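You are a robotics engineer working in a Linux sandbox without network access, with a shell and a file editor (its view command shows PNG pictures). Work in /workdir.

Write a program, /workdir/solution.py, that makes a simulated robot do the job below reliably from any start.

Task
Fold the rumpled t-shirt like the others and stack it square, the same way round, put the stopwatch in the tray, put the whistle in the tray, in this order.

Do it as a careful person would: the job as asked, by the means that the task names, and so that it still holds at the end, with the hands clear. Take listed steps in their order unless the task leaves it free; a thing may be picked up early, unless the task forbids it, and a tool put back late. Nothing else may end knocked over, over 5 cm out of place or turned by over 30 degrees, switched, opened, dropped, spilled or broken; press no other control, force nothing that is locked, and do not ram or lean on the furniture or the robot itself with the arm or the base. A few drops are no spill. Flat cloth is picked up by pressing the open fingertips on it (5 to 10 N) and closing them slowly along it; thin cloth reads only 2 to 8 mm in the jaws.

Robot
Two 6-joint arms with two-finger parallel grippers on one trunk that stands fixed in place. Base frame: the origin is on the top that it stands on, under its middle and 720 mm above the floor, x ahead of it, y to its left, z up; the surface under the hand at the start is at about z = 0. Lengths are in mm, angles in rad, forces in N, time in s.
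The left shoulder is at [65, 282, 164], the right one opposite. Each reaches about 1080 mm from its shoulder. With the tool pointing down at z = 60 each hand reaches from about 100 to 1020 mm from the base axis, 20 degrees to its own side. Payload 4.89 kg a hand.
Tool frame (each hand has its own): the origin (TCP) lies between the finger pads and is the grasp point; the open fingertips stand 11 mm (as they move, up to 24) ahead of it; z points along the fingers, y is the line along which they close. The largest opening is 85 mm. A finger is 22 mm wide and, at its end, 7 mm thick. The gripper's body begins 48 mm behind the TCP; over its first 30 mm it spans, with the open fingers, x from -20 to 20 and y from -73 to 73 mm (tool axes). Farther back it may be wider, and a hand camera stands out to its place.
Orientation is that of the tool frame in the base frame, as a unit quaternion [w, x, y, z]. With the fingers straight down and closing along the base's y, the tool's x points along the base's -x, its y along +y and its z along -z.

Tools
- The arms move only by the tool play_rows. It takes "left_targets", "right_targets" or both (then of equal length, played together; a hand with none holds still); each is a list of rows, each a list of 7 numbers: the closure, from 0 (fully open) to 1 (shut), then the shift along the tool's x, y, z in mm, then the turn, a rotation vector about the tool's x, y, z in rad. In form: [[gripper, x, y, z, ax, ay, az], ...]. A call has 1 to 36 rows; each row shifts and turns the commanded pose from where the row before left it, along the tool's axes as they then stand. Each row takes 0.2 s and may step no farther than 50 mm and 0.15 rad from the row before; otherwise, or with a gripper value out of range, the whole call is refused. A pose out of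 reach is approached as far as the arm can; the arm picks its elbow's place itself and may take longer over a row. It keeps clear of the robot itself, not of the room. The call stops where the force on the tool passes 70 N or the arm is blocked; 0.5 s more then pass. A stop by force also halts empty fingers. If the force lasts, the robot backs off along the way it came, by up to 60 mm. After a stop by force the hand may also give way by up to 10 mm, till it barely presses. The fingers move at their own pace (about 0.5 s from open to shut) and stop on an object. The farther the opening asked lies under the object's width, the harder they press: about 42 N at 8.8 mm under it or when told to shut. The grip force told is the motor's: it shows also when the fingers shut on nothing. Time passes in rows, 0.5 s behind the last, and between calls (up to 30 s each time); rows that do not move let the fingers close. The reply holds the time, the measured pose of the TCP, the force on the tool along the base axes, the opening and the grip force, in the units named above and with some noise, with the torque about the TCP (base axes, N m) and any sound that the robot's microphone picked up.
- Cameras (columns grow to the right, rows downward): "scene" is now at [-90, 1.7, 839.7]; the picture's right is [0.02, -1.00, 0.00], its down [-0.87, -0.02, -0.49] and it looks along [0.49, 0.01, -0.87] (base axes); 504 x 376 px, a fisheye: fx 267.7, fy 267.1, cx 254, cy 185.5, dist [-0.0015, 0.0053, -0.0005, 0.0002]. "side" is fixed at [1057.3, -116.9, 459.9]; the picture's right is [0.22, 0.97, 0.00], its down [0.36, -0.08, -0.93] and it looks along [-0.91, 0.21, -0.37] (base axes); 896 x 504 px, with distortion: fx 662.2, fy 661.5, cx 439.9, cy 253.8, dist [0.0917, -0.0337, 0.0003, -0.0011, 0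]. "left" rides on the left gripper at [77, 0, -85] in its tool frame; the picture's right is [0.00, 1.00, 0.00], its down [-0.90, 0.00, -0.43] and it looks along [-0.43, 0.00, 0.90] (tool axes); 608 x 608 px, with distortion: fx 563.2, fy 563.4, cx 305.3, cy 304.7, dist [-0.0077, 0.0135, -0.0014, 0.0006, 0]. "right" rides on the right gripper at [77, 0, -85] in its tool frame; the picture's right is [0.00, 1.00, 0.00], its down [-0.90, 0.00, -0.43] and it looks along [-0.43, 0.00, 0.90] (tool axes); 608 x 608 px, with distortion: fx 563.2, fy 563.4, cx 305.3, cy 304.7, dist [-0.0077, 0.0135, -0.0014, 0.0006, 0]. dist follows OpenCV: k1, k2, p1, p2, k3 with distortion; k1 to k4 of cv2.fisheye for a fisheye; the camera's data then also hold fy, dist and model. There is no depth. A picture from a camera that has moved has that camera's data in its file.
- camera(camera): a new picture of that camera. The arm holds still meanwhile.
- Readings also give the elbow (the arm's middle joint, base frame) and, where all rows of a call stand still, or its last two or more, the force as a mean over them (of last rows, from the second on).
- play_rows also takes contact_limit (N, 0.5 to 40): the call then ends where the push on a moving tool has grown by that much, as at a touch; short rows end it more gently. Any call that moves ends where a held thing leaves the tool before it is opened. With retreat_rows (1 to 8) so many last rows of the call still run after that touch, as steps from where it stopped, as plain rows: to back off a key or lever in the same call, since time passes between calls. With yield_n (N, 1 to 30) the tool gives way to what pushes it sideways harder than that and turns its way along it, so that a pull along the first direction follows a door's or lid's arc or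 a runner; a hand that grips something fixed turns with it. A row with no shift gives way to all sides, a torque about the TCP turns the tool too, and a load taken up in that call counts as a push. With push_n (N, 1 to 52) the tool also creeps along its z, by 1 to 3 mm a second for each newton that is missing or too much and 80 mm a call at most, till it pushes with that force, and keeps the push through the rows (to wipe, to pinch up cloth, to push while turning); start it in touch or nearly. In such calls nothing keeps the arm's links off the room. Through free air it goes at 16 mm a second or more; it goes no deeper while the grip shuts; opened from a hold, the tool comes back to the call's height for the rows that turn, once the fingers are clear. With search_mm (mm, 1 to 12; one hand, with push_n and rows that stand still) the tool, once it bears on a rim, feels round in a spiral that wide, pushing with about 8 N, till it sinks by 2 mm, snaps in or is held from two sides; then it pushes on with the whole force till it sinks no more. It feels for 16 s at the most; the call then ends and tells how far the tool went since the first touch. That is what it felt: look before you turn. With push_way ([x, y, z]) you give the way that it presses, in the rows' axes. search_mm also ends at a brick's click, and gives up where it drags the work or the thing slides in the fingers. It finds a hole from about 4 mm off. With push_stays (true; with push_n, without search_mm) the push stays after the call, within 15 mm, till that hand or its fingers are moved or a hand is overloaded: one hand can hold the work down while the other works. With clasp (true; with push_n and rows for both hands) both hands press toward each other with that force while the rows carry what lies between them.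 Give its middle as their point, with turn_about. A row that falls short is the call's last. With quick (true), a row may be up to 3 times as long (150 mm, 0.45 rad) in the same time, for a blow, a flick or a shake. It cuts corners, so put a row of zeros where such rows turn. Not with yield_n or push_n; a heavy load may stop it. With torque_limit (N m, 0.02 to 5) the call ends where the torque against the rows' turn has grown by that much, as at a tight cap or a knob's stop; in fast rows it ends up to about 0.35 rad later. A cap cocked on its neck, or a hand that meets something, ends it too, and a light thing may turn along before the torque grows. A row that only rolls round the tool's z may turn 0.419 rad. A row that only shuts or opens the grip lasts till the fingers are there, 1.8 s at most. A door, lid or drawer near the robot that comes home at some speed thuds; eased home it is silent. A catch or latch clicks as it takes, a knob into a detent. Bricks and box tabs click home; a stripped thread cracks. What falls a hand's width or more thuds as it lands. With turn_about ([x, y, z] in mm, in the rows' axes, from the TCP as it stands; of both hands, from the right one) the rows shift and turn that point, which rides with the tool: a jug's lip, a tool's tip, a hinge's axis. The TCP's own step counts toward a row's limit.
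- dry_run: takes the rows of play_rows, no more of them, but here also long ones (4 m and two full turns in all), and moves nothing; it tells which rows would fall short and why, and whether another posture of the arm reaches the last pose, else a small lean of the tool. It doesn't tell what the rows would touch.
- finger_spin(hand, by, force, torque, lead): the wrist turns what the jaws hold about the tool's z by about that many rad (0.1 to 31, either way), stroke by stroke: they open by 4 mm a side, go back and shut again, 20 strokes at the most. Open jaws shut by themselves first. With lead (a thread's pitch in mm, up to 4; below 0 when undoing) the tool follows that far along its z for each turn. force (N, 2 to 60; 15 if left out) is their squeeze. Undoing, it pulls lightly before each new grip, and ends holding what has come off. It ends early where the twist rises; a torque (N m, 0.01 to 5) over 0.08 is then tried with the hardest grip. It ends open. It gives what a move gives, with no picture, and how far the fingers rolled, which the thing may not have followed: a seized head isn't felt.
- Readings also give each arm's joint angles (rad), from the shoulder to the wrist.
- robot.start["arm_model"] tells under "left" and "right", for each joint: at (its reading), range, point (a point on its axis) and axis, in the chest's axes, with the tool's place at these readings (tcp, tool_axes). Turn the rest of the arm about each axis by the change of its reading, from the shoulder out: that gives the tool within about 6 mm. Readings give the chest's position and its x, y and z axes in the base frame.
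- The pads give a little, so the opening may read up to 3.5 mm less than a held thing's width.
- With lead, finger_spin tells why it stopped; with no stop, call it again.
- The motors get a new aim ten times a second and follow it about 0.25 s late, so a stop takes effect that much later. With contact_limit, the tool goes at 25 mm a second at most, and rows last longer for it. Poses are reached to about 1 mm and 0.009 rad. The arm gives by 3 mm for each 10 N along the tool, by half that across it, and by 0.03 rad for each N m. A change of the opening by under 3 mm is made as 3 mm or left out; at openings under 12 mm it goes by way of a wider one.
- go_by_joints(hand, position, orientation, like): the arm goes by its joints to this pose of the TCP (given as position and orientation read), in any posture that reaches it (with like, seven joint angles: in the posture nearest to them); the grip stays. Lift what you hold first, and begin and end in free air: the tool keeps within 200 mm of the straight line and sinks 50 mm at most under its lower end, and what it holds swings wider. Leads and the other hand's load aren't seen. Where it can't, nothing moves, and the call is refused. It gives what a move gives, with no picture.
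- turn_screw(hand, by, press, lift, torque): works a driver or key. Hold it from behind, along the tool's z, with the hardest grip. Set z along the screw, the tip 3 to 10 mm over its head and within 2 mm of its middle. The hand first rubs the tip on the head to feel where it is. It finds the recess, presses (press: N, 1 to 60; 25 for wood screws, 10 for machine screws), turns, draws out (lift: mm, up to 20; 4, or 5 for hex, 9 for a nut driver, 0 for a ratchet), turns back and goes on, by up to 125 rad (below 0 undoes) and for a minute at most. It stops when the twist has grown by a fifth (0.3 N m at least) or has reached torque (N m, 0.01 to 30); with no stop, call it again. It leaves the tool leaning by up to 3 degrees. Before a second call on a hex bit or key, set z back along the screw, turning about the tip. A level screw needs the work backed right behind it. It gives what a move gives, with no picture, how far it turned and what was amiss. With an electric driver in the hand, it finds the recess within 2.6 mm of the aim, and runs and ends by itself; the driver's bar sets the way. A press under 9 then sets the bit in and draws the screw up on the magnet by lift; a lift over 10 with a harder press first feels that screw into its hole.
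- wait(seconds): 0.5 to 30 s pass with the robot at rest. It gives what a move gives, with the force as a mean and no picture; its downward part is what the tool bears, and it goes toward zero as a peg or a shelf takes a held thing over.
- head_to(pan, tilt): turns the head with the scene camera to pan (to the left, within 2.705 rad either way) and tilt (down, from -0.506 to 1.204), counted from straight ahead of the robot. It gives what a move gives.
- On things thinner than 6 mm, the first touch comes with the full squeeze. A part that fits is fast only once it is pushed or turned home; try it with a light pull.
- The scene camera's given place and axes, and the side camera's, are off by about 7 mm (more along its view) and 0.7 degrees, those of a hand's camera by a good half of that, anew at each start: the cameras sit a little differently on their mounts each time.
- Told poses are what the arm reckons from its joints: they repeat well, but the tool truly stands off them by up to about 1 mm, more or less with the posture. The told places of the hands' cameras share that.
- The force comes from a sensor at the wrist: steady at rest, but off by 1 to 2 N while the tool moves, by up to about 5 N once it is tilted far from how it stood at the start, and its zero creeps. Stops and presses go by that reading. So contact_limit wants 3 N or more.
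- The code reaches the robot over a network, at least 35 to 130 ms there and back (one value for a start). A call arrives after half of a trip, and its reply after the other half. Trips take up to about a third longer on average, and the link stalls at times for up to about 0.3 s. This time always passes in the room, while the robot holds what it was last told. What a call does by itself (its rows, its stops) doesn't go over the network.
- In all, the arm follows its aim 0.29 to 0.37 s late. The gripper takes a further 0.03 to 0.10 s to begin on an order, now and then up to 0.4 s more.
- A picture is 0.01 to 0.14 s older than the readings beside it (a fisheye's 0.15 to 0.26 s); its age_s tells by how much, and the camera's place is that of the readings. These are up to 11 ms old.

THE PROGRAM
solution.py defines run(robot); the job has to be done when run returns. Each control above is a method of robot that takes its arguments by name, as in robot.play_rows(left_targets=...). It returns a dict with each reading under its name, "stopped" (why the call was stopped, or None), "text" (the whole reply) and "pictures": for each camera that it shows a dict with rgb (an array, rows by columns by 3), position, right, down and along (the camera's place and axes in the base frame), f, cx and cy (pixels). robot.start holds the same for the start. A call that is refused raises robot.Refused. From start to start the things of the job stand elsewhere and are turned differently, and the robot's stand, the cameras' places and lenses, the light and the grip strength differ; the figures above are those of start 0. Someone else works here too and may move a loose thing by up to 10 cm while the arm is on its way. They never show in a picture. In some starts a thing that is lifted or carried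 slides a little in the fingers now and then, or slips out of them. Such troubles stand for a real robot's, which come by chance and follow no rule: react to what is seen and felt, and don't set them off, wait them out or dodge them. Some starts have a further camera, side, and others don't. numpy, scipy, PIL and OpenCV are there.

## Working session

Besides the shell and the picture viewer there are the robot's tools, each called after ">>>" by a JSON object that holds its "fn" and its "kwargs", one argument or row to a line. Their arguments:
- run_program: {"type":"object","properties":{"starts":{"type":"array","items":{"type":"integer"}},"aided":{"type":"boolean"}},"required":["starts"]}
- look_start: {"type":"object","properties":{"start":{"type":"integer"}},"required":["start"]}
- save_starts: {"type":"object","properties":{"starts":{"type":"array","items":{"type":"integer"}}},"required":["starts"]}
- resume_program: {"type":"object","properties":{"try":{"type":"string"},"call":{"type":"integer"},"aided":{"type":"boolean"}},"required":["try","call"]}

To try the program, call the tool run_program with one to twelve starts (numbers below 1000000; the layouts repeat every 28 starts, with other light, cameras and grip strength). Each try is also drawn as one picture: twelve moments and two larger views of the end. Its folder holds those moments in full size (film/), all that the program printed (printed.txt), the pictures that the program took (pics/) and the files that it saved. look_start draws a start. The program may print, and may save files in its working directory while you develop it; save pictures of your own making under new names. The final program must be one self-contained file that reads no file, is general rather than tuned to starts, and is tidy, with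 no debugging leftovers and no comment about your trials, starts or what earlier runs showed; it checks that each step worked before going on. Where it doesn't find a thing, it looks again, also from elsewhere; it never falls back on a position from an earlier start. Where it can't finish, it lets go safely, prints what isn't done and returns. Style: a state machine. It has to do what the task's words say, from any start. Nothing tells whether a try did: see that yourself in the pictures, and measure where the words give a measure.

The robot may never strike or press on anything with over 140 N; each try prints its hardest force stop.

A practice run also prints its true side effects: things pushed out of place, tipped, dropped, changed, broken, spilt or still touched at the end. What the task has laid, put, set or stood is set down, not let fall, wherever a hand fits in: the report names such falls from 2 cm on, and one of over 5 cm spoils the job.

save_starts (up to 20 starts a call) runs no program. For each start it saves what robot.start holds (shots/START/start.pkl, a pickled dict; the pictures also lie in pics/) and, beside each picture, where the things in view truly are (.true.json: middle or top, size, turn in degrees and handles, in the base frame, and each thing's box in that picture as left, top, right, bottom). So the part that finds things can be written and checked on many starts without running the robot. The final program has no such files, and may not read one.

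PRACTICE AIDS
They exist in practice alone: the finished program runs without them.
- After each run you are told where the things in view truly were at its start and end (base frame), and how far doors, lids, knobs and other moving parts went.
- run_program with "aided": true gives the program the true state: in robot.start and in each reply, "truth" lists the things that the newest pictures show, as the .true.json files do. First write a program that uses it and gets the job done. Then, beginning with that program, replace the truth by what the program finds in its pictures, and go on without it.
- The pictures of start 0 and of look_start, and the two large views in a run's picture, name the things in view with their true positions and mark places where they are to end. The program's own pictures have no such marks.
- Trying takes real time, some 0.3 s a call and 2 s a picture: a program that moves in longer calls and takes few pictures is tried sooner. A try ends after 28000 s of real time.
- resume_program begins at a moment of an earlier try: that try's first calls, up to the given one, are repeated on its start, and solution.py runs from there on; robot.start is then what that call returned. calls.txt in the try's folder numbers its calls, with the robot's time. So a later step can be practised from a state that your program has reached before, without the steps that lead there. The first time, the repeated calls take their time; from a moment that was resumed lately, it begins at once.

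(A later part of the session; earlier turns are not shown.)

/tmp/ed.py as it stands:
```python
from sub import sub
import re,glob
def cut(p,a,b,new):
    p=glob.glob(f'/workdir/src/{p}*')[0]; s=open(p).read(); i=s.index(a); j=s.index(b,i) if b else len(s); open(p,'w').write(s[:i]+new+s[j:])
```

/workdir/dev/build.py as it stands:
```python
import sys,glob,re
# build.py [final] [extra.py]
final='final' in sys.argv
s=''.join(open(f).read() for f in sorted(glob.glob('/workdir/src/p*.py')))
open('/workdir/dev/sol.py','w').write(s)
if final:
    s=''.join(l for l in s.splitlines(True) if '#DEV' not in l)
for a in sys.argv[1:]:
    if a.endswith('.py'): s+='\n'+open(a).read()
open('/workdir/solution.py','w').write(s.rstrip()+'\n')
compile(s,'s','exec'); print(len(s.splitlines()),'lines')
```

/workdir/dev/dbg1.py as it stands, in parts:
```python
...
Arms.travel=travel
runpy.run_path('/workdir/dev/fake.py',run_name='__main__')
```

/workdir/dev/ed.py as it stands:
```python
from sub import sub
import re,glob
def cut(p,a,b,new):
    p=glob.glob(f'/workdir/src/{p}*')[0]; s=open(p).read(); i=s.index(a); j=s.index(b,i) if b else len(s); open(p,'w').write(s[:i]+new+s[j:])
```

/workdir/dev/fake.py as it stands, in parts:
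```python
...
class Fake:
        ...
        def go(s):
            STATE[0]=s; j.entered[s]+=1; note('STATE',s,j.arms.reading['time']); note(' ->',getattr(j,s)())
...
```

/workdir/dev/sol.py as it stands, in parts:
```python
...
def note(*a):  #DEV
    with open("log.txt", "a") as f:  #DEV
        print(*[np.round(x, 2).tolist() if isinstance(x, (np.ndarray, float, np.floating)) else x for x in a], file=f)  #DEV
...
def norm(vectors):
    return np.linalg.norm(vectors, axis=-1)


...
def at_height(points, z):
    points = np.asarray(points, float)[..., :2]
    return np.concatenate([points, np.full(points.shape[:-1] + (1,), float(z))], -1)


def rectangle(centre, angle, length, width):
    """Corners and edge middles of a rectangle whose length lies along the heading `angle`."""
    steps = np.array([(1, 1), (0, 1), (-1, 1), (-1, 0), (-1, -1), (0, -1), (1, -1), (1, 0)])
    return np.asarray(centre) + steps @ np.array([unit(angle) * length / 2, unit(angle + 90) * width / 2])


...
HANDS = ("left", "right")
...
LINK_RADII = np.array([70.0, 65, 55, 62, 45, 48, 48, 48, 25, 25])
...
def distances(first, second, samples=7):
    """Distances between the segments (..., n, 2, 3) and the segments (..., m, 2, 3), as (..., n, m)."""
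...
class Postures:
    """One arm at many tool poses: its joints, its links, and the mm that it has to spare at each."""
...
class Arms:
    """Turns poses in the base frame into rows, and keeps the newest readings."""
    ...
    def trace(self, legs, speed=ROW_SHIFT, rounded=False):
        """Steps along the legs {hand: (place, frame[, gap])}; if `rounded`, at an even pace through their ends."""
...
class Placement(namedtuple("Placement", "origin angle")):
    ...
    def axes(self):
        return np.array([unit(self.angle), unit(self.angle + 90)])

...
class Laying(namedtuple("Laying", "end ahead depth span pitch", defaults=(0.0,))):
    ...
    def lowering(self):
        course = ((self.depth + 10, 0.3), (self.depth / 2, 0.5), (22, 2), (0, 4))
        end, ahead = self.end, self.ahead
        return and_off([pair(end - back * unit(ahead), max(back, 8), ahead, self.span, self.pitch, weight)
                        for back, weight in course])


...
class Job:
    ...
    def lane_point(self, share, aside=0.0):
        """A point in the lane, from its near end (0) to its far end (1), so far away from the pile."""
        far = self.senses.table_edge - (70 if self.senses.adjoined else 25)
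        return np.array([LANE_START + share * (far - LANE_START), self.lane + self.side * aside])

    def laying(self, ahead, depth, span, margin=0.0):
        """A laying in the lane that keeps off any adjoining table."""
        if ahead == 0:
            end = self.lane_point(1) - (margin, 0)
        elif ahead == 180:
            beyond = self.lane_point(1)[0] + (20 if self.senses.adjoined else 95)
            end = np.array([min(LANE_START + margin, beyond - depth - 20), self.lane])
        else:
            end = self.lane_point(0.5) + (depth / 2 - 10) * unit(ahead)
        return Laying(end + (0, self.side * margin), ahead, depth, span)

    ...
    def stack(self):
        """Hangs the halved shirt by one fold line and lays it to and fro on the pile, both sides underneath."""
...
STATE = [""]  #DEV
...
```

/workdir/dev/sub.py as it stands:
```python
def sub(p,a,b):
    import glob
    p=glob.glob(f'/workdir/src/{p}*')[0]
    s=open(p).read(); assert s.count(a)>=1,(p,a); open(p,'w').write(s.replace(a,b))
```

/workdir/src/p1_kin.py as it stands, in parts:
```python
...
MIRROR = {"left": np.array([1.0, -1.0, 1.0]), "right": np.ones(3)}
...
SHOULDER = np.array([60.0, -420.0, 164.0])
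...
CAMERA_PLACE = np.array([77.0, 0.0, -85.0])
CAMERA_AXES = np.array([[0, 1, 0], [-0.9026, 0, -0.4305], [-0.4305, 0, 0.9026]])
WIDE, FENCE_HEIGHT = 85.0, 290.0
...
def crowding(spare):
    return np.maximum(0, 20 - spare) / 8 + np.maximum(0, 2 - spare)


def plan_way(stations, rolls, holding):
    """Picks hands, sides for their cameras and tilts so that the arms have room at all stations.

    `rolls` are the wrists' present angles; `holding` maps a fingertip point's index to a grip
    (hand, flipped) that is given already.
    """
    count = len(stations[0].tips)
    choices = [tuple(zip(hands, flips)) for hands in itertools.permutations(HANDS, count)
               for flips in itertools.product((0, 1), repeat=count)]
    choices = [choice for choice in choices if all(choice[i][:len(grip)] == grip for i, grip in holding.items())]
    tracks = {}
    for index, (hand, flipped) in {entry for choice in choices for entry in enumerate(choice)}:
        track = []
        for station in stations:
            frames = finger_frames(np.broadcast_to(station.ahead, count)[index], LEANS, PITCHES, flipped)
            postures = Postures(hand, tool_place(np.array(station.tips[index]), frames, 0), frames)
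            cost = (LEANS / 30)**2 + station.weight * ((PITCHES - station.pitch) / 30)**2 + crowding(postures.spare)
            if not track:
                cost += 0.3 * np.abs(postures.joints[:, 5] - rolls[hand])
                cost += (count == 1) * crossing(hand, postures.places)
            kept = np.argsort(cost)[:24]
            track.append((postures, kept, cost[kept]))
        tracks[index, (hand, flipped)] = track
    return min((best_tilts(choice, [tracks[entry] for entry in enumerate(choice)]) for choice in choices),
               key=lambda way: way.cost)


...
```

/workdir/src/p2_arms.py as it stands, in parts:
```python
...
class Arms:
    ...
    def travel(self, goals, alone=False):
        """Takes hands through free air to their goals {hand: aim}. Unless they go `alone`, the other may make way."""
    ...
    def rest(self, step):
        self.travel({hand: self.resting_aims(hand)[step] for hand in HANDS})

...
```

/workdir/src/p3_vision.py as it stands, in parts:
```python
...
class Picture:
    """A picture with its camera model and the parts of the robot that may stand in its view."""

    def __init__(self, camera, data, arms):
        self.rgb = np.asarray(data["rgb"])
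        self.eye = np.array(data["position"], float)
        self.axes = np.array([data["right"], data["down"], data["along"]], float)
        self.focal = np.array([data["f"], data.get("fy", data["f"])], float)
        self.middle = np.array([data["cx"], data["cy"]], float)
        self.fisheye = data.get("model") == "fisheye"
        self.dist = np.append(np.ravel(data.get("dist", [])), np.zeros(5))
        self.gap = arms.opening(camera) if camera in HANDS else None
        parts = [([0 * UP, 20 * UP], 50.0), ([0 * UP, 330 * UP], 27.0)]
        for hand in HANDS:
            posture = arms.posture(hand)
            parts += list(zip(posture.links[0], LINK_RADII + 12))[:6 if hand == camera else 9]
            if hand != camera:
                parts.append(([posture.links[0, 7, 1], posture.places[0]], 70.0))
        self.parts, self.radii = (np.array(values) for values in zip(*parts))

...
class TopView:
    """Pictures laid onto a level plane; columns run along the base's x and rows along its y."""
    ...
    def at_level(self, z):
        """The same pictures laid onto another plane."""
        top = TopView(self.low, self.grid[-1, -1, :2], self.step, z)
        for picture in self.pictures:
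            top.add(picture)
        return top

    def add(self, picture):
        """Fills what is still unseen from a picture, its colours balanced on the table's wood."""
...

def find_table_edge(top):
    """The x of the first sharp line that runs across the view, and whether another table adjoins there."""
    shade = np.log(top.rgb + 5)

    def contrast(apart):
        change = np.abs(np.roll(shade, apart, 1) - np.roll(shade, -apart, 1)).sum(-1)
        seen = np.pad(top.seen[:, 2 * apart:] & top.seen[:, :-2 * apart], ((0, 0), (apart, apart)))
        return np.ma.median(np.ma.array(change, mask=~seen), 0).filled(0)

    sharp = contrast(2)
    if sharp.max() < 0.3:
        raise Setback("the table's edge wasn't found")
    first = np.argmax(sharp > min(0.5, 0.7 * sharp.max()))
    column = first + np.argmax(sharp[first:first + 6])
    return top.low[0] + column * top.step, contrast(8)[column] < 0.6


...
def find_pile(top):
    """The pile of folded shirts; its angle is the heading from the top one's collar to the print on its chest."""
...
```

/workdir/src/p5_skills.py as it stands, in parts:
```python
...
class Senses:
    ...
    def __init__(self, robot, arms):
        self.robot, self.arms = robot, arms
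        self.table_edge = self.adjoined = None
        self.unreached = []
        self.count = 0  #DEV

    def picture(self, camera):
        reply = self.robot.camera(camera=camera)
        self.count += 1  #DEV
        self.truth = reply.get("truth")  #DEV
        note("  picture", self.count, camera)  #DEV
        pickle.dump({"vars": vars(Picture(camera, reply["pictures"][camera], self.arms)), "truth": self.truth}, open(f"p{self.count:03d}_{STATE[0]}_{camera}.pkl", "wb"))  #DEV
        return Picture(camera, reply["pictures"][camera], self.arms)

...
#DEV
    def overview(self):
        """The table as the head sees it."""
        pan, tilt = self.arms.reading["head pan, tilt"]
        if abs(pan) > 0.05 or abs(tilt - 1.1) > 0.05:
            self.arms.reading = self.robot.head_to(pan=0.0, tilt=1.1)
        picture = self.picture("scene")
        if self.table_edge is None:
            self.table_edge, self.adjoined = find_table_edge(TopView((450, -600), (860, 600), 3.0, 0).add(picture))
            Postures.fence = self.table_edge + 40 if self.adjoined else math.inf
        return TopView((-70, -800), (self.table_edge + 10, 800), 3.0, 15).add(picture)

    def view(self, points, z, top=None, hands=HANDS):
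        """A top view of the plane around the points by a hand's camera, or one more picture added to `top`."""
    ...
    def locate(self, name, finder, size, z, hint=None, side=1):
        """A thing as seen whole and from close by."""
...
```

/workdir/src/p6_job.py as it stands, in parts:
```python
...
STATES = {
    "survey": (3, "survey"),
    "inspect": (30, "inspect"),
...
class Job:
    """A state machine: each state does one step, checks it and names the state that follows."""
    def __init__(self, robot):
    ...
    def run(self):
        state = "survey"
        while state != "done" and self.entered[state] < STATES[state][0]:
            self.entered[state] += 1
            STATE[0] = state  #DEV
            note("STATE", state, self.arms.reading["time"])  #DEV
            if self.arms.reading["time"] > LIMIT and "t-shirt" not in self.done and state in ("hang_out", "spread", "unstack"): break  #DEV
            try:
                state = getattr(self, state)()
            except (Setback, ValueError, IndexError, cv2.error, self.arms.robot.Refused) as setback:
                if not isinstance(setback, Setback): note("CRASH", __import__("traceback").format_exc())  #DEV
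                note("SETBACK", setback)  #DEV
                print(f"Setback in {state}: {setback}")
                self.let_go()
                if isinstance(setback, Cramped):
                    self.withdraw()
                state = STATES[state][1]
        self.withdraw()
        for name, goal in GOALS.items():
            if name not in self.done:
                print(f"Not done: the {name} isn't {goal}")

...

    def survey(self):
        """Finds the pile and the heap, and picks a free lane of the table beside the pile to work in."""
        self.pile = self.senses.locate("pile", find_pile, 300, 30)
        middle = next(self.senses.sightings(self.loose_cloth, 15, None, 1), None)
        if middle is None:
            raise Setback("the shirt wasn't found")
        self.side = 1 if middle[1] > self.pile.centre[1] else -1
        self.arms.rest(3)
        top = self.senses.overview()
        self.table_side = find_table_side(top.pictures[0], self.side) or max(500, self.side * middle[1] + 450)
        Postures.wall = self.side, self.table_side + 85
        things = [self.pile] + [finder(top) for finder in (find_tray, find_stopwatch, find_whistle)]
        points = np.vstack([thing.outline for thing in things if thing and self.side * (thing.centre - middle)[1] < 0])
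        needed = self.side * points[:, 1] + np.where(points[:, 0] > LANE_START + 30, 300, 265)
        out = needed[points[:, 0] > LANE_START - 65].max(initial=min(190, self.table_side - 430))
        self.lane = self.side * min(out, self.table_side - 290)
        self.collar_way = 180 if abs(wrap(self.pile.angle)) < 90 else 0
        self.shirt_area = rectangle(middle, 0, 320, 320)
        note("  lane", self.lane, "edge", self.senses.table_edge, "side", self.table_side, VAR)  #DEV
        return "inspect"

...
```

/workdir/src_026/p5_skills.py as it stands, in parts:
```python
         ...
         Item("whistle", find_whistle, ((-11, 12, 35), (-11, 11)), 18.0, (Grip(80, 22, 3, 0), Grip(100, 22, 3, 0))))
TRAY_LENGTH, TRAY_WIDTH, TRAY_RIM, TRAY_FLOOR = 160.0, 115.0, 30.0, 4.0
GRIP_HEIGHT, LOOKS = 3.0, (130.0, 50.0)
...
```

```bash
cd /workdir; cat dev/fake.py; cat dev/shirt.py; ls -d runs/03[3-8]_start* | awk -F start '{ if ($2%14==2) print }'; grep -v "rows\|edge " runs/038_start254/log.txt | cut -c1-200 | head -90
```

```text
"""A kinematic stand-in for the robot, to catch slips of the pen offline."""
import sys; sys.path.insert(0,'/workdir/dev')
from sol import *
import sol
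class Fake:
    class Refused(Exception): pass
    def __init__(s,start):
        s.start=pickle.load(open(f'/workdir/shots/{start}/start.pkl','rb')); s.r=dict(s.start); s.r['stopped']=None; s.r['text']=''
        s.scene=Picture('scene',s.start['pictures']['scene'],Arms(s)); s.worst=200
    def play_rows(s,**k):
        r=dict(s.r); P={}
        n=len(k.get('left_targets') or k['right_targets']); assert n<=36
        for h in HANDS:
            p=np.array(r[h+'_position']); w,x,y,z=r[h+'_orientation']; R=Rotation.from_quat([x,y,z,w]); P[h]=[]
            for row in k.get(h+'_targets',[[None,0,0,0,0,0,0]]*n):
                assert norm(row[1:4])<=50 and norm(row[4:])<=0.15,row
                p=p+R.apply(row[1:4]); R=R*Rotation.from_rotvec(row[4:]); P[h].append((p,R.as_matrix()))
                if row[0] is not None: r[h+'_opening']=max(4,85*(1-row[0]))
            x,y,z,w=R.as_quat(); r[h+'_position']=p; r[h+'_orientation']=[w,x,y,z]
            low=p[2]-tool_place(np.zeros(3),R.as_matrix(),r[h+'_opening'])[2]
            r[h+'_contact_force']=[0,0,max(0,(2-low)*3.3)]
        a,b=(Postures(h,[x[0] for x in P[h]],[x[1] for x in P[h]]) for h in HANDS)
        w=[a.spare.min(),b.spare.min(),(distances(a.links,b.links)-LINK_RADII[:,None]-LINK_RADII).min()-42]
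        if min(w)<0: note('   TIGHT',np.array(w))
        r['time']=round(r['time']+0.2*n+0.7,1); s.r=r; return r
    def head_to(s,pan,tilt):
        s.r=dict(s.r); s.r['head pan, tilt']=[pan,tilt]; return s.r
    def camera(s,camera):
        d=dict(s.start['pictures'][camera])
        if camera in HANDS:
            w,x,y,z=s.r[camera+'_orientation']; M=Rotation.from_quat([x,y,z,w]).as_matrix()
            d['position']=np.array(s.r[camera+'_position'])+M@CAMERA_PLACE; A=CAMERA_AXES@M.T
            d['right'],d['down'],d['along']=A
            u,v=np.meshgrid(np.arange(608),np.arange(608))
            ray=np.stack([(u-d['cx'])/d['f'],(v-d['cy'])/d['f'],u*0+1],-1)@A
            pts=d['position']+ray*((15-d['position'][2])/np.minimum(ray[...,2:],-.01))
            d['rgb']=cv2.remap(s.scene.rgb,s.scene.project(pts)[0],None,1)
        return {**s.r,'pictures':{camera:d}}
def fake_shirt(job,place,clip=(-999,999)):
    top=TopView((0,-900),(900,900),2.0,5); top.seen[:]=True; top.rgb[:]=WOOD
    q=place.pattern(top.grid[...,:2]); m=top.inside(place.world(PATTERN))&(q[...,1]>clip[0])&(q[...,1]<clip[1])
    if clip[0]==-998: m=m&(q[...,0]<244)|(abs(q[...,1])<171)&(abs(q[...,0]-133)<111)
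    if clip[0]==-997: m&=(q-(126,-268))@np.array([.777,-.63])<10
    top.rgb[m]=(30,65,125); d=norm(q-GEAR); top.rgb[(d>20)&(d<35)]=200; top.rgb[(abs(q[...,0]-195)<8)&(abs(q[...,1])<48)]=200
    job.shirt=Shirt(top.blobs(top.blue(),6000)[0]); return job.shirt
if __name__=='__main__':
    import os; os.makedirs('/tmp/f',exist_ok=True); os.chdir('/tmp/f'); os.system('rm -f *')
    for st in sys.argv[1:]:
        note('=====',st)
        j=Job(Fake(int(st)))
        def go(s):
            STATE[0]=s; j.entered[s]+=1; note('STATE',s,j.arms.reading['time']); note(' ->',getattr(j,s)())
        def pretend(c,a,clip=(-999,999)):
            def f(z=5):
                j.senses.view(j.shirt_area,z); return fake_shirt(j,Placement.putting((241,0),np.array(c),a),clip)
            j.look_at_shirt=f; go('inspect')
        try:
            go('survey'); go('inspect'); go('hang_out')
            r=180-j.collar_way; f=unit(r)
            pretend(j.laying(r,330,0,38).end-30*f+45*unit(r+90),39+r,(-997,999)); go('spread')
            c=j.shirt_area.mean(0); pretend(c,float(open('log.txt').read().split('ahead')[-1].split()[0])+180); go('halve')
            pretend(j.lane_point(.45)+119*f,r,(-998,999)); go('stack'); go('pat_down'); go('check_stack'); go('unstack')
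        except Setback as e: note('SETBACK',e)
def run(robot):
    job=Job(robot); job.look_over=lambda:"done"; job.run()
runs/033_start58
runs/034_start100
runs/034_start86
runs/035_start114
runs/035_start128
runs/035_start142
runs/035_start156
runs/038_start254
runs/038_start268
STATE survey 0.0
  picture 1 scene
  picture 2 left
  found pile [62.98, -194.38] 181.97 240.07 215.18
  picture 3 scene
  picture 4 scene
STATE inspect 10.0
  picture 5 left
  SHIRT area 37468 box [197.7, 188.7] 238.77 224.9 match 0.19 logo False [200.62, 377.54] 309.71 ([235.0, 234.0, 2.0], 80.0, 0.2)
  flat 0.38 0.0 [20.0, 150.0] share 0.21 creases 0.2 [0.0, 0.79]
STATE hang_out 15.5
  plan (('left', 1),) spare 17.92 cost 6.37
  picture 6 side
  picture 7 right
  T tail hem apart 225.66 [[451, 312, 6], [424, 88, 2], [372, 257, 3], [399, 522, 171]] [437.0, 398.0, 30.0] 192.0 [[359.0, 493.0, 122.0], [394.0, 106.0, 10.0], [430.0, 82.0, 8.0], [461.0, 485.0, 43.0
  plan (('right', 1), ('left', 0)) spare 11.33 cost 10.73
  tail tip [426.98, 101.79]
  stretch 550 [0.05, 0.4, 0.2, 0.35, 0.45, 0.45, 1.0]
  picture 8 side
  plan (('right', 1), ('left', 0)) spare 15.28 cost 6.7
STATE inspect 63.6
  picture 9 left
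  SHIRT area 124364 box [343.54, 234.08] 568.12 355.03 match 0.62 logo True [437.44, 386.89] -139.32 ([420.0, 382.0, 2.0], 29.0, 0.67)
  flat 1.0 0.08 [150.0, 84.0] share 0.71 creases 0.01 [1.0, 0.74]
STATE spread 67.3
  plan (('left', 1), ('right', 0)) spare 25.13 cost 5.74
  spread top [[249.24, 477.33, 0.0], [501.65, 187.64, 0.0]] from 41.07 ahead 0
  stretch 424.23 [-0.8, 0.8, 3.15]
  picture 10 side
  plan (('left', 1), ('right', 0)) spare 28.52 cost 1.07
STATE inspect 91.4
  picture 11 right
  picture 12 left
  SHIRT area 162320 box [377.63, 207.41] 510.81 455.44 match 0.75 logo True [603.01, 184.58] 181.12 ([584.0, 185.0, 2.0], 29.0, 0.88)
  flat 1.0 1.0 [150.0, 150.0] share 0.93 creases 0.02 [1.0, 0.95]
STATE halve 98.6
  plan (('right', 1), ('left', 0)) spare 4.66 cost 14.08
  picture 13 side
  plan (('right', 1), ('left', 0)) spare 4.66 cost 13.03
STATE inspect 122.8
  picture 14 left
  SHIRT area 98884 box [379.9, 198.42] 448.84 273.43 match 0.4 logo True [516.61, 190.09] 179.66 ([501.0, 193.0, 2.0], 32.0, 0.52)
  halved [29.0, 3.0, 15.0, -0.0, 30.0] [270.0, 272.0, 272.0, 271.0, 269.0] turn 0.78 2.35 creases 0.02
  flat 1.0 0.0 [150.0, 150.0] share 0.56 creases 0.02 [0.33, 0.67]
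STATE hang_out 126.4
  plan (('left', 1),) spare 26.48 cost 2.71
  picture 15 side
  picture 16 right
  T tail hem apart 272.84 [[455, 409, 1], [329, 167, 2], [451, 214, 1], [400, 484, 168]] [415.0, 454.0, 10.0] 196.0 [[356.0, 489.0, 48.0], [330.0, 157.0, 4.0], [488.0, 183.0, 17.0], [455.0, 476.0, 15.
  plan (('right', 1), ('left', 0)) spare 11.33 cost 10.68
  tail tip [373.26, 170.11]
  stretch 530 [0.25, 0.65, 0.45, 0.95, 1.65, 2.8]
  picture 17 side
  plan (('right', 1), ('left', 0)) spare 6.42 cost 9.91
STATE inspect 173.8
  picture 18 left
  SHIRT area 106940 box [313.53, 213.32] 518.64 321.49 match 0.53 logo True [382.81, 370.01] -136.8 ([374.0, 360.0, 2.0], 29.0, 0.57)
  halved [66.0, 32.0, -10.0, -18.0, -29.0] [239.0, 242.0, 246.0, 251.0, 259.0] turn -34.46 -35.71 creases 0.01
  flat 1.0 0.09 [150.0, 33.0] share 0.61 creases 0.01 [1.0, 0.67]
STATE spread 177.4
  plan (('left', 1), ('right', 0)) spare -10.09 cost 24.77
  plan (('right', 0), ('left', 1)) spare 2.79 cost 46.05
  plan (('left', 1), ('right', 0)) spare 20.95 cost 2.45
  spread top [[185.39, 454.11, 0.0], [451.88, 168.12, 0.0]] from 42.98 ahead 90
  routes [-30.0, 0.0] 17
  TROUBLE an arm fell short
SETBACK an arm fell short
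  routes [-77.0, -77.0, -90.0, -90.0, -1.0] 29
STATE inspect 198.6
  picture 19 left
  SHIRT area 106700 box [314.5, 214.25] 518.54 321.45 match 0.53 logo True [383.48, 370.88] -136.8 ([374.0, 360.0, 2.0], 29.0, 0.57)
  halved [65.0, 34.0, -10.0, -16.0, -27.0] [238.0, 243.0, 246.0, 251.0, 259.0] turn -34.11 -35.0 creases 0.01
  flat 1.0 0.0 [150.0, 35.0] share 0.61 creases 0.01 [1.0, 0.67]
STATE spread 201.2
  plan (('left', 1), ('right', 0)) spare -9.5 cost 23.75
  plan (('right', 0), ('left', 1)) spare 2.22 cost 45.88
  plan (('left', 1), ('right', 0)) spare 20.8 cost 2.64
  spread left [[436.85, 223.35, 0.0], [182.27, -33.86, 0.0]] from -44.71 ahead 0
  stretch 401.89 [-0.5, 0.2, 1.85]
  picture 20 side
  plan (('left', 1), ('right', 0)) spare 32.62 cost 1.07
STATE inspect 234.2
  picture 21 right
  picture 22 left
  SHIRT area 143912 box [348.0, 207.0] 468.0 378.0 match 0.49 logo True [395.51, 436.9] -94.79 ([397.0, 422.0, 2.0], 32.0, 0.79)
  flat 1.0 0.89 [138.0, 150.0] share 0.82 creases 0.0 [0.0, 0.51]
STATE spread 241.7
  plan (('left', 0), ('right', 0)) spare 2.88 cost 10.96
  plan (('left', 1), ('right', 1)) spare -6.39 cost 25.06
  plan (('right', 1), ('left', 0)) spare -61.08 cost 270.01
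```

```bash
cd /workdir; cat > dev/brush.py <<'E'
"""brush.py starts: clearance of hanging cloth from the robot's fixed parts, offline"""
import sys,os; sys.path.insert(0,'/workdir/dev')
import sol
from sol import *
DIM={'spread':(5,430),'halve':(60,250),'stack':(35,376),'hang_out':(0,330),'unstack':(0,330)}
old=Arms.carry
def carry(self,legs,**k):
    if len(legs[0])==2:
        ext,deep=DIM[STATE[0]]; out=[]
        steps=self.trace(legs,42,rounded=True)
        for st in steps:
            T=np.array([st[h][0]+20*st[h][1][:,2] for h in HANDS]); u=(T[1]-T[0])/norm(T[1]-T[0])
            P=np.linspace(T[0]-ext*u,T[1]+ext*u,9); Q=P.copy(); Q[:,2]=np.maximum(P[:,2]-deep,0)
            sheet=np.stack([P,Q],1)
            d=np.array([(distances(sheet,Postures(h,*st[h][:2]).links[0,:3],12)-LINK_RADII[:3]).min(0) for h in HANDS])
            out.append((d.min(),'LR'[d.argmin()//3]+str(d.argmin()%3),T.mean(0).round()))
        w=min(out,key=lambda o:o[0])
        if w[0]<25: print('  ',STATE[0],int(w[0]),w[1],w[2],[int(o[0]) for o in out])
    return old(self,legs,**k)
Arms.carry=carry
for s in sys.argv[1:]:
    print('start',s,flush=True); sys.argv=['x',s]
    exec(open('/workdir/dev/fake.py').read().replace("; go('pat_down'); go('check_stack'); go('unstack')","").replace('/tmp/f','/tmp/f%d'%os.getpid()))
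E
(python3 dev/brush.py 0 1 2 3 4 5 6 7 8 9 10 11 12 13 > /tmp/b1.txt 2>&1 &  python3 dev/brush.py 14 15 16 17 18 19 20 21 22 23 24 25 26 27 > /tmp/b2.txt 2>&1; wait); cat /tmp/b1.txt /tmp/b2.txt | cut -c1-220
```

```text
start 0
start 1
start 2
   spread -60 L1 [125. 198. 438.] [93, 87, 81, 74, 64, 53, 37, 15, -6, -27, -46, -45, -51, -60, -45]
   spread -56 L1 [107. 190. 437.] [-56, -48, -24, 2, 32, 60, 89, 118, 147, 179, 210, 243, 279, 315, 353, 394]
start 3
start 4
start 5
   hang_out 17 R1 [ 276. -274.  394.] [162, 170, 182, 198, 214, 228, 243, 247, 213, 179, 142, 102, 62, 17]
   hang_out 17 R1 [ 284. -275.  354.] [17, 48, 82, 117, 153, 187, 222, 256, 291, 328, 365, 403, 444]
start 6
start 7
start 8
start 9
start 10
start 11
start 12
start 13
start 14
start 15
start 16
   spread -40 L1 [170. 271. 456.] [177, 171, 161, 136, 117, 98, 80, 61, 43, 25, 6, -8, -24, -37, -40]
   spread -34 L1 [187. 271. 419.] [-34, 0, 33, 68, 101, 134, 167, 199, 231, 262, 296, 331, 367, 404, 445]
   stack -19 R1 [  93. -318.  278.] [184, 153, 120, 85, 48, 13, -19]
   stack -1 R1 [  93. -305.  243.] [-1, 31, 64, 95, 122, 148, 176, 216]
start 17
   hang_out 20 R1 [ 291. -283.  394.] [235, 233, 233, 236, 238, 241, 231, 202, 171, 139, 102, 65, 20]
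   hang_out 18 R1 [ 298. -285.  354.] [18, 51, 86, 121, 156, 191, 225, 258, 294, 330, 367, 405, 446]
start 18
start 19
start 20
start 21
start 22
start 23
start 24
start 25
start 26
start 27
```

```bash
cd /workdir; PYTHONPATH=dev:$PYTHONPATH python3 - <<'E'
from ed import *
sub('p1','''def plan_way(''','''def brushing(postures, tips):
    """The cost of the arm's shoulder coming near the cloth that hangs from these fingertips."""
    sheet = at_height([[tips[0], tips[-1]]], SHOULDER[2])
    room = distances(postures.links[:, 1], sheet)[:, 0] - LINK_RADII[1]
    return np.maximum(0, 55 - room) / 10 * (tips[0][2] > 100)


def plan_way(''')
sub('p1','''crowding(postures.spare)
            if not track:''','''crowding(postures.spare)
            cost += (count == 2) * brushing(postures, station.tips)
            if not track:''')
E
python3 dev/build.py; python3 dev/brush.py 2 16 5 30 44| cut -c1-220; grep -h "plan\|STATE\|lane\|stack from" /tmp/f[0-9]*/log.txt | tail -0; ls shots | tr '\n' ' '
```

```text
1756 lines
start 2
   spread -16 L0 [100. 189. 457.] [93, 87, 81, 74, 65, 57, 49, 40, 31, 22, 13, 5, -3, -11, -16]
   spread -26 L1 [106. 189. 440.] [-26, -15, 10, 34, 61, 87, 114, 141, 169, 196, 223, 253, 284, 318, 353, 394]
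start 16
   spread 21 L1 [175. 270. 441.] [21, 34, 59, 83, 109, 135, 162, 188, 215, 244, 273, 303, 336, 370, 405, 445]
start 5
start 30
0 1 10 11 12 13 14 15 16 17 18 19 2 20 21 22 23 24 25 26 27 3 4 5 6 7 8 9 Traceback (most recent call last):
  File "/workdir/dev/brush.py", line 23, in <module>
    exec(open('/workdir/dev/fake.py').read().replace("; go('pat_down'); go('check_stack'); go('unstack')","").replace('/tmp/f','/tmp/f%d'%os.getpid()))
    ~~~~^^^^^^^^^^^^^^^^^^^^^^^^^^^^^^^^^^^^^^^^^^^^^^^^^^^^^^^^^^^^^^^^^^^^^^^^^^^^^^^^^^^^^^^^^^^^^^^^^^^^^^^^^^^^^^^^^^^^^^^^^^^^^^^^^^^^^^^^^^^^^^^
  File "<string>", line 50, in <module>
  File "<string>", line 8, in __init__
FileNotFoundError: [Errno 2] No such file or directory: '/workdir/shots/30/start.pkl'
```

```bash
cd /workdir; grep -n "brushing" src/*.py; PYTHONPATH=dev:$PYTHONPATH python3 - <<'E'
from ed import *
sub('p6','''            end = self.lane_point(1) - (margin, 0)
        elif''','''            # In a short lane it begins nearer to the middle, to keep the cloth off the arm's base.
            end = self.lane_point(1) - (margin, 0)
            ahead = self.side * np.clip((depth + 185 - end[0]) / 6, 0, 10) * (margin == 0)
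        elif''')
E
python3 dev/build.py; rm -rf /tmp/f[0-9]*; python3 dev/brush.py 2 | cut -c1-220; grep -h "plan\|STATE\|lane\|stack from\|spread \|TIGHT" /tmp/f[0-9]*/log.txt; rm -rf /tmp/f[0-9]*; python3 dev/brush.py 16 | cut -c1-220; grep -h "plan\|STATE\|lane\|stack from\|spread \|TIGHT" /tmp/f[0-9]*/log.txt
```

```text
src/p1_kin.py:138:def brushing(postures, tips):
src/p1_kin.py:162:            cost += (count == 2) * brushing(postures, station.tips)
1758 lines
start 2
   spread 0 L1 [220. 135. 320.] [12, 14, 25, 17, 0, 14, 59, 93, 124, 158, 190, 225, 261, 298, 334, 348, 360]
STATE survey 0.0
  lane 190.0 edge 600.0 side 755.0 {}
STATE inspect 9.6
STATE hang_out 13.1
  plan (('left', 1),) spare 14.71 cost 6.9
  plan (('right', 1), ('left', 0)) spare 5.86 cost 8.19
  plan (('right', 1), ('left', 0)) spare 18.36 cost 5.41
STATE inspect 57.3
STATE spread 60.8
  plan (('left', 1), ('right', 0)) spare 8.2 cost 12.49
  plan (('left', 1), ('right', 1)) spare 5.65 cost 27.72
  spread top [[230.55, 429.38, 0.0], [470.71, 129.08, 0.0]] from 38.65 ahead 10.0
  plan (('left', 1), ('right', 0)) spare 8.7 cost 9.82
   TIGHT [-36.9, 32.53, 245.08]
STATE inspect 82.1
STATE halve 85.8
  plan (('right', 1), ('left', 0)) spare 15.79 cost 13.47
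  plan (('right', 1), ('left', 0)) spare 15.79 cost 12.38
STATE inspect 101.8
STATE stack 104.3
  plan (('left', 1), ('right', 0)) spare 4.9 cost 27.44
  plan (('right', 1), ('left', 1)) spare 4.43 cost 16.62
  stack from [[289.98, 298.04, 0.0], [468.98, 298.02, 0.0]] side -1
start 16
   spread 21 L1 [175. 270. 441.] [21, 34, 59, 83, 109, 135, 162, 188, 215, 244, 273, 303, 336, 370, 405, 445]
STATE survey 0.0
  lane 271.0 edge 669.0 side 779.0 {}
STATE inspect 9.1
STATE hang_out 11.8
  plan (('left', 1),) spare 29.58 cost 4.24
  plan (('right', 1), ('left', 0)) spare 21.27 cost 1.71
  plan (('right', 1), ('left', 0)) spare 30.84 cost 1.0
STATE inspect 56.8
STATE spread 60.1
  plan (('left', 1), ('right', 0)) spare 35.0 cost 11.41
  plan (('right', 0), ('left', 1)) spare 0.08 cost 22.38
  spread top [[298.14, 509.26, 0.0], [541.17, 210.02, 0.0]] from 39.08 ahead 0.0
  plan (('left', 1), ('right', 0)) spare 35.0 cost 6.24
STATE inspect 80.6
STATE halve 84.1
  plan (('right', 1), ('left', 0)) spare 19.0 cost 11.81
  plan (('right', 1), ('left', 0)) spare 19.0 cost 11.17
STATE inspect 100.1
STATE stack 102.8
  plan (('left', 1), ('right', 0)) spare 7.49 cost 36.7
  plan (('right', 1), ('left', 1)) spare 5.51 cost 23.16
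  stack from [[321.68, 379.35, 0.0], [499.68, 379.49, 0.0]] side -1
```

```bash
cd /workdir; PYTHONPATH=dev:$PYTHONPATH python3 - <<'E'
from ed import *
sub('p5','''((self.depth + 10, 0.3), (self.depth / 2, 0.5),''','''((self.depth + 10, 0.3), (self.depth - 75, 0.3), (self.depth / 2, 0.5),''')
E
sed -i "s/'spread':(5,430)/'spread':(-35,430)/" dev/brush.py
for k in 0 5 10; do sed -i -E "s#/ 6, 0, [0-9]+\)#/ 6, 0, $k)#" src/p6_job.py; python3 dev/build.py; rm -rf /tmp/f[0-9]*; python3 dev/brush.py 2 | cut -c1-220; sed -n '/STATE spread/,/STATE insp/p' /tmp/f[0-9]*/log.txt | grep -h "plan\|spread \|TIGHT"; done
```

```text
1758 lines
start 2
   spread -8 L1 [100. 189. 457.] [118, 111, 101, 85, 76, 66, 57, 48, 39, 29, 20, 12, 2, -5, -8]
   spread -14 L1 [104. 189. 444.] [-14, -3, 9, 34, 55, 71, 91, 115, 139, 165, 193, 221, 251, 284, 318, 353, 393]
STATE spread 60.8
  plan (('left', 1), ('right', 0)) spare 21.59 cost 28.29
  plan (('left', 1), ('right', 1)) spare 5.65 cost 27.72
  spread top [[230.55, 429.38, 0.0], [470.71, 129.08, 0.0]] from 38.65 ahead 0.0
  plan (('left', 1), ('right', 0)) spare 22.16 cost 10.35
1758 lines
start 2
   spread 19 L0 [112. 153. 426.] [19, 19, 29, 41, 54, 73, 95, 118, 139, 161, 186, 213, 242, 274, 308, 343, 382]
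STATE spread 60.8
  plan (('left', 1), ('right', 0)) spare 18.21 cost 20.81
  plan (('left', 1), ('right', 1)) spare 5.65 cost 27.72
  spread top [[230.55, 429.38, 0.0], [470.71, 129.08, 0.0]] from 38.65 ahead 5.0
  plan (('left', 1), ('right', 0)) spare 21.94 cost 9.99
1758 lines
start 2
STATE spread 60.8
  plan (('left', 1), ('right', 0)) spare 8.2 cost 12.8
  plan (('left', 1), ('right', 1)) spare 5.65 cost 27.72
  spread top [[230.55, 429.38, 0.0], [470.71, 129.08, 0.0]] from 38.65 ahead 10.0
  plan (('left', 1), ('right', 0)) spare 8.7 cost 10.96
```

```bash
cd /workdir; sed -i -E "s#/ 6, 0, [0-9]+\)#/ 6, 0, 7)#" src/p6_job.py; PYTHONPATH=dev:$PYTHONPATH python3 - <<'E'
from ed import *
sub('p3','''    def __init__(self, camera, data, arms):
        self.rgb = np.asarray(data["rgb"])
        self.eye = np.array(data["position"], float)
        self.axes = np.array([data["right"], data["down"], data["along"]], float)
        self.focal = np.array([data["f"], data.get("fy", data["f"])], float)
        self.middle = np.array([data["cx"], data["cy"]], float)
''','''    def __init__(self, camera, data, arms, squint):
        self.rgb = np.asarray(data["rgb"])
        self.axes = np.array([data["right"], data["down"], data["along"]], float)
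        self.eye = np.array(data["position"], float) + squint / 2 @ self.axes[:2]
        self.focal = np.array([data["f"], data.get("fy", data["f"])], float)
        self.middle = np.array([data["cx"], data["cy"]], float) - squint / 2 * self.focal / SQUINT_RANGE
''')
sub('p3','''    """A picture with its camera model and the parts of the robot that may stand in its view."""
''','''    """A picture with its camera model and the parts of the robot that may stand in its view.

    The camera's `squint` is how far to the right and down it truly looks at the squint range. One half of that is
    put down to its place and the other to its axes.
    """
''')
sub('p3','''TRAY_LENGTH, TRAY_WIDTH, TRAY_RIM, TRAY_FLOOR =''','''SQUINT_RANGE = 480.0
TRAY_LENGTH, TRAY_WIDTH, TRAY_RIM, TRAY_FLOOR =''')
sub('p5','''        self.unreached = []
''','''        self.squints = {camera: np.zeros(2) for camera in (*HANDS, "scene")}
        self.squints["side"] = np.zeros(2)  #DEV
        self.unreached = []
''')
s=open('/workdir/src/p5_skills.py').read().replace('reply["pictures"][camera], self.arms)','reply["pictures"][camera], self.arms, self.squints[camera])'); open('/workdir/src/p5_skills.py','w').write(s)
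sub('p5','''    def overview(self):''','''    def measure_squints(self):
        """Each hand's camera looks straight down twice from one place, turned half round in between."""
        turns = Rotation.from_euler("ZY", [(roll, 180) for roll in range(0, 360, 30)], degrees=True)
        frames = (turns * Rotation.from_matrix(CAMERA_AXES)).as_matrix()
        eyes = {hand: np.array([420.0, -270.0, SQUINT_RANGE]) * MIRROR[hand] for hand in HANDS}
        goals, tops = ({}, {}), {hand: [] for hand in HANDS}
        for hand, eye in eyes.items():
            postures = Postures(hand, eye - frames @ CAMERA_PLACE, frames)
            first = np.argmin(np.abs(postures.joints[:, 5] - math.pi / 2))
            for goal, k in zip(goals, (first, first - len(frames) // 2)):
                goal[hand] = postures.places[k], frames[k], WIDE
        for goal in goals:
            self.arms.travel(goal)
            for hand, eye in eyes.items():
                tops[hand].append(TopView(eye[:2] - 140, eye[:2] + 140, 1.0, 0).add(self.picture(hand)))
        for hand, (before, after) in tops.items():
            shift = find_shift(before, after)
            note("  squint", hand, shift)  #DEV
            if shift is not None:
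                self.squints[hand] += before.pictures[0].axes[:2, :2] @ shift / 2

    def overview(self):''')
sub('p3','''def find_table_edge(top):''','''def find_shift(before, after, most=32):
    """How far things have shifted from one top view to another, by up to so many cells, or None if that isn't clear."""
    shades = (np.log(top.rgb[..., 0] + 20) for top in (before, after))
    first, second = (cv2.GaussianBlur(shade, (0, 0), 1.5) - cv2.GaussianBlur(shade, (0, 0), 7) for shade in shades)
    likeness = cv2.matchTemplate(second, first[most:-most, most:-most], cv2.TM_CCOEFF_NORMED)
    best = np.argwhere(likeness > likeness.max() - 0.03)[:, ::-1] - most
    note("  shift", float(likeness.max()), np.ptp(best, axis=0))  #DEV
    return best.mean(0) * after.step if likeness.max() > 0.6 and np.ptp(best, axis=0).max() < 9 else None


def find_table_edge(top):''')
sub('p6','''    "survey": (3, "survey"),''','''    "calibrate": (1, "survey"),
    "survey": (3, "survey"),''')
sub('p6','''        state = "survey"
''','''        state = "calibrate"
''')
sub('p6','''    def survey(self):''','''    def calibrate(self):
        """Measures how the hands' cameras sit on their mounts."""
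        self.senses.measure_squints()
        return "survey"

    def survey(self):''')
E
cat > dev/cal.py <<'E'
def run(robot):
    job=Job(robot); job.calibrate(); s=job.senses
    note("t",job.arms.reading["time"])
    pile=s.locate("pile",find_pile,300,30)
    for hand in HANDS:
        job.arms.rest(3)
        top=s.view(rectangle(pile.centre,0,300,300),30,hands=[hand]); p=top.pictures[0]
        T=[t for t in s.truth if 'folded' in t['name'] and t['centre'][2]>20]
        a=find_pile(top)
        p.eye=p.eye-s.squints[hand]/2@p.axes[:2]; p.middle=p.middle+s.squints[hand]/2*p.focal/SQUINT_RANGE
        b=find_pile(top.at_level(30))
        if T and a and b: note("RES",hand,s.squints[hand],"with",a.centre-T[0]['centre'][:2],"without",b.centre-T[0]['centre'][:2])
E
sed -i 's/Arms(s)); s.worst/Arms(s),np.zeros(2)); s.worst/' dev/fake.py
python3 dev/build.py dev/cal.py; cd /tmp; python3 - <<'E'
import sys; sys.path.insert(0,'/workdir/dev')
from fake import *
import os; os.makedirs('/tmp/f',exist_ok=True); os.chdir('/tmp/f'); os.system('rm -f *')
for s in (0,2,5,9):
    j=Job(Fake(s)); j.calibrate()
print(open('log.txt').read())
E
```

```text
1815 lines
  rows 15 t 3.7 | l [404.0, 298.0, 370.0] [0.0, 0.0, 0.0] 85.0 | r [404.0, -298.0, 370.0] [0.0, 0.0, 0.0] 85.0
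  picture 1 left
  picture 2 right
  rows 23 t 9.0 | l [436.0, 242.0, 370.0] [0.0, 0.0, 0.0] 85.0 | r [436.0, -242.0, 370.0] [0.0, 0.0, 0.0] 85.0
  picture 3 left
  picture 4 right
  shift 1.0 [2, 2]
  squint left [0.0, 0.0]
  shift 1.0 [2, 2]
  squint right [0.0, 0.0]
  rows 16 t 3.9 | l [404.0, 298.0, 370.0] [0.0, 0.0, 0.0] 85.0 | r [404.0, -298.0, 370.0] [0.0, 0.0, 0.0] 85.0
  picture 1 left
  picture 2 right
  rows 23 t 9.2 | l [436.0, 242.0, 370.0] [0.0, 0.0, 0.0] 85.0 | r [436.0, -242.0, 370.0] [0.0, 0.0, 0.0] 85.0
  picture 3 left
  picture 4 right
  shift 1.0 [2, 4]
  squint left [0.0, 0.0]
  shift 1.0 [2, 2]
  squint right [0.17, 0.17]
  rows 16 t 3.9 | l [404.0, 298.0, 370.0] [0.0, 0.0, 0.0] 85.0 | r [404.0, -298.0, 370.0] [0.0, 0.0, 0.0] 85.0
  picture 1 left
  picture 2 right
  rows 23 t 9.2 | l [436.0, 242.0, 370.0] [0.0, 0.0, 0.0] 85.0 | r [436.0, -242.0, 370.0] [0.0, 0.0, 0.0] 85.0
  picture 3 left
  picture 4 right
  shift 1.0 [2, 2]
  squint left [0.0, 0.0]
  shift 1.0 [2, 2]
  squint right [0.12, 0.12]
  rows 15 t 3.7 | l [404.0, 298.0, 370.0] [0.0, 0.0, 0.0] 85.0 | r [404.0, -298.0, 370.0] [0.0, 0.0, 0.0] 85.0
  picture 1 left
  picture 2 right
  rows 23 t 9.0 | l [436.0, 242.0, 370.0] [0.0, 0.0, 0.0] 85.0 | r [436.0, -242.0, 370.0] [0.0, 0.0, 0.0] 85.0
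  picture 3 left
  picture 4 right
  shift 1.0 [2, 2]
  squint left [0.0, 0.0]
  shift 1.0 [2, 2]
  squint right [0.17, 0.17]
```

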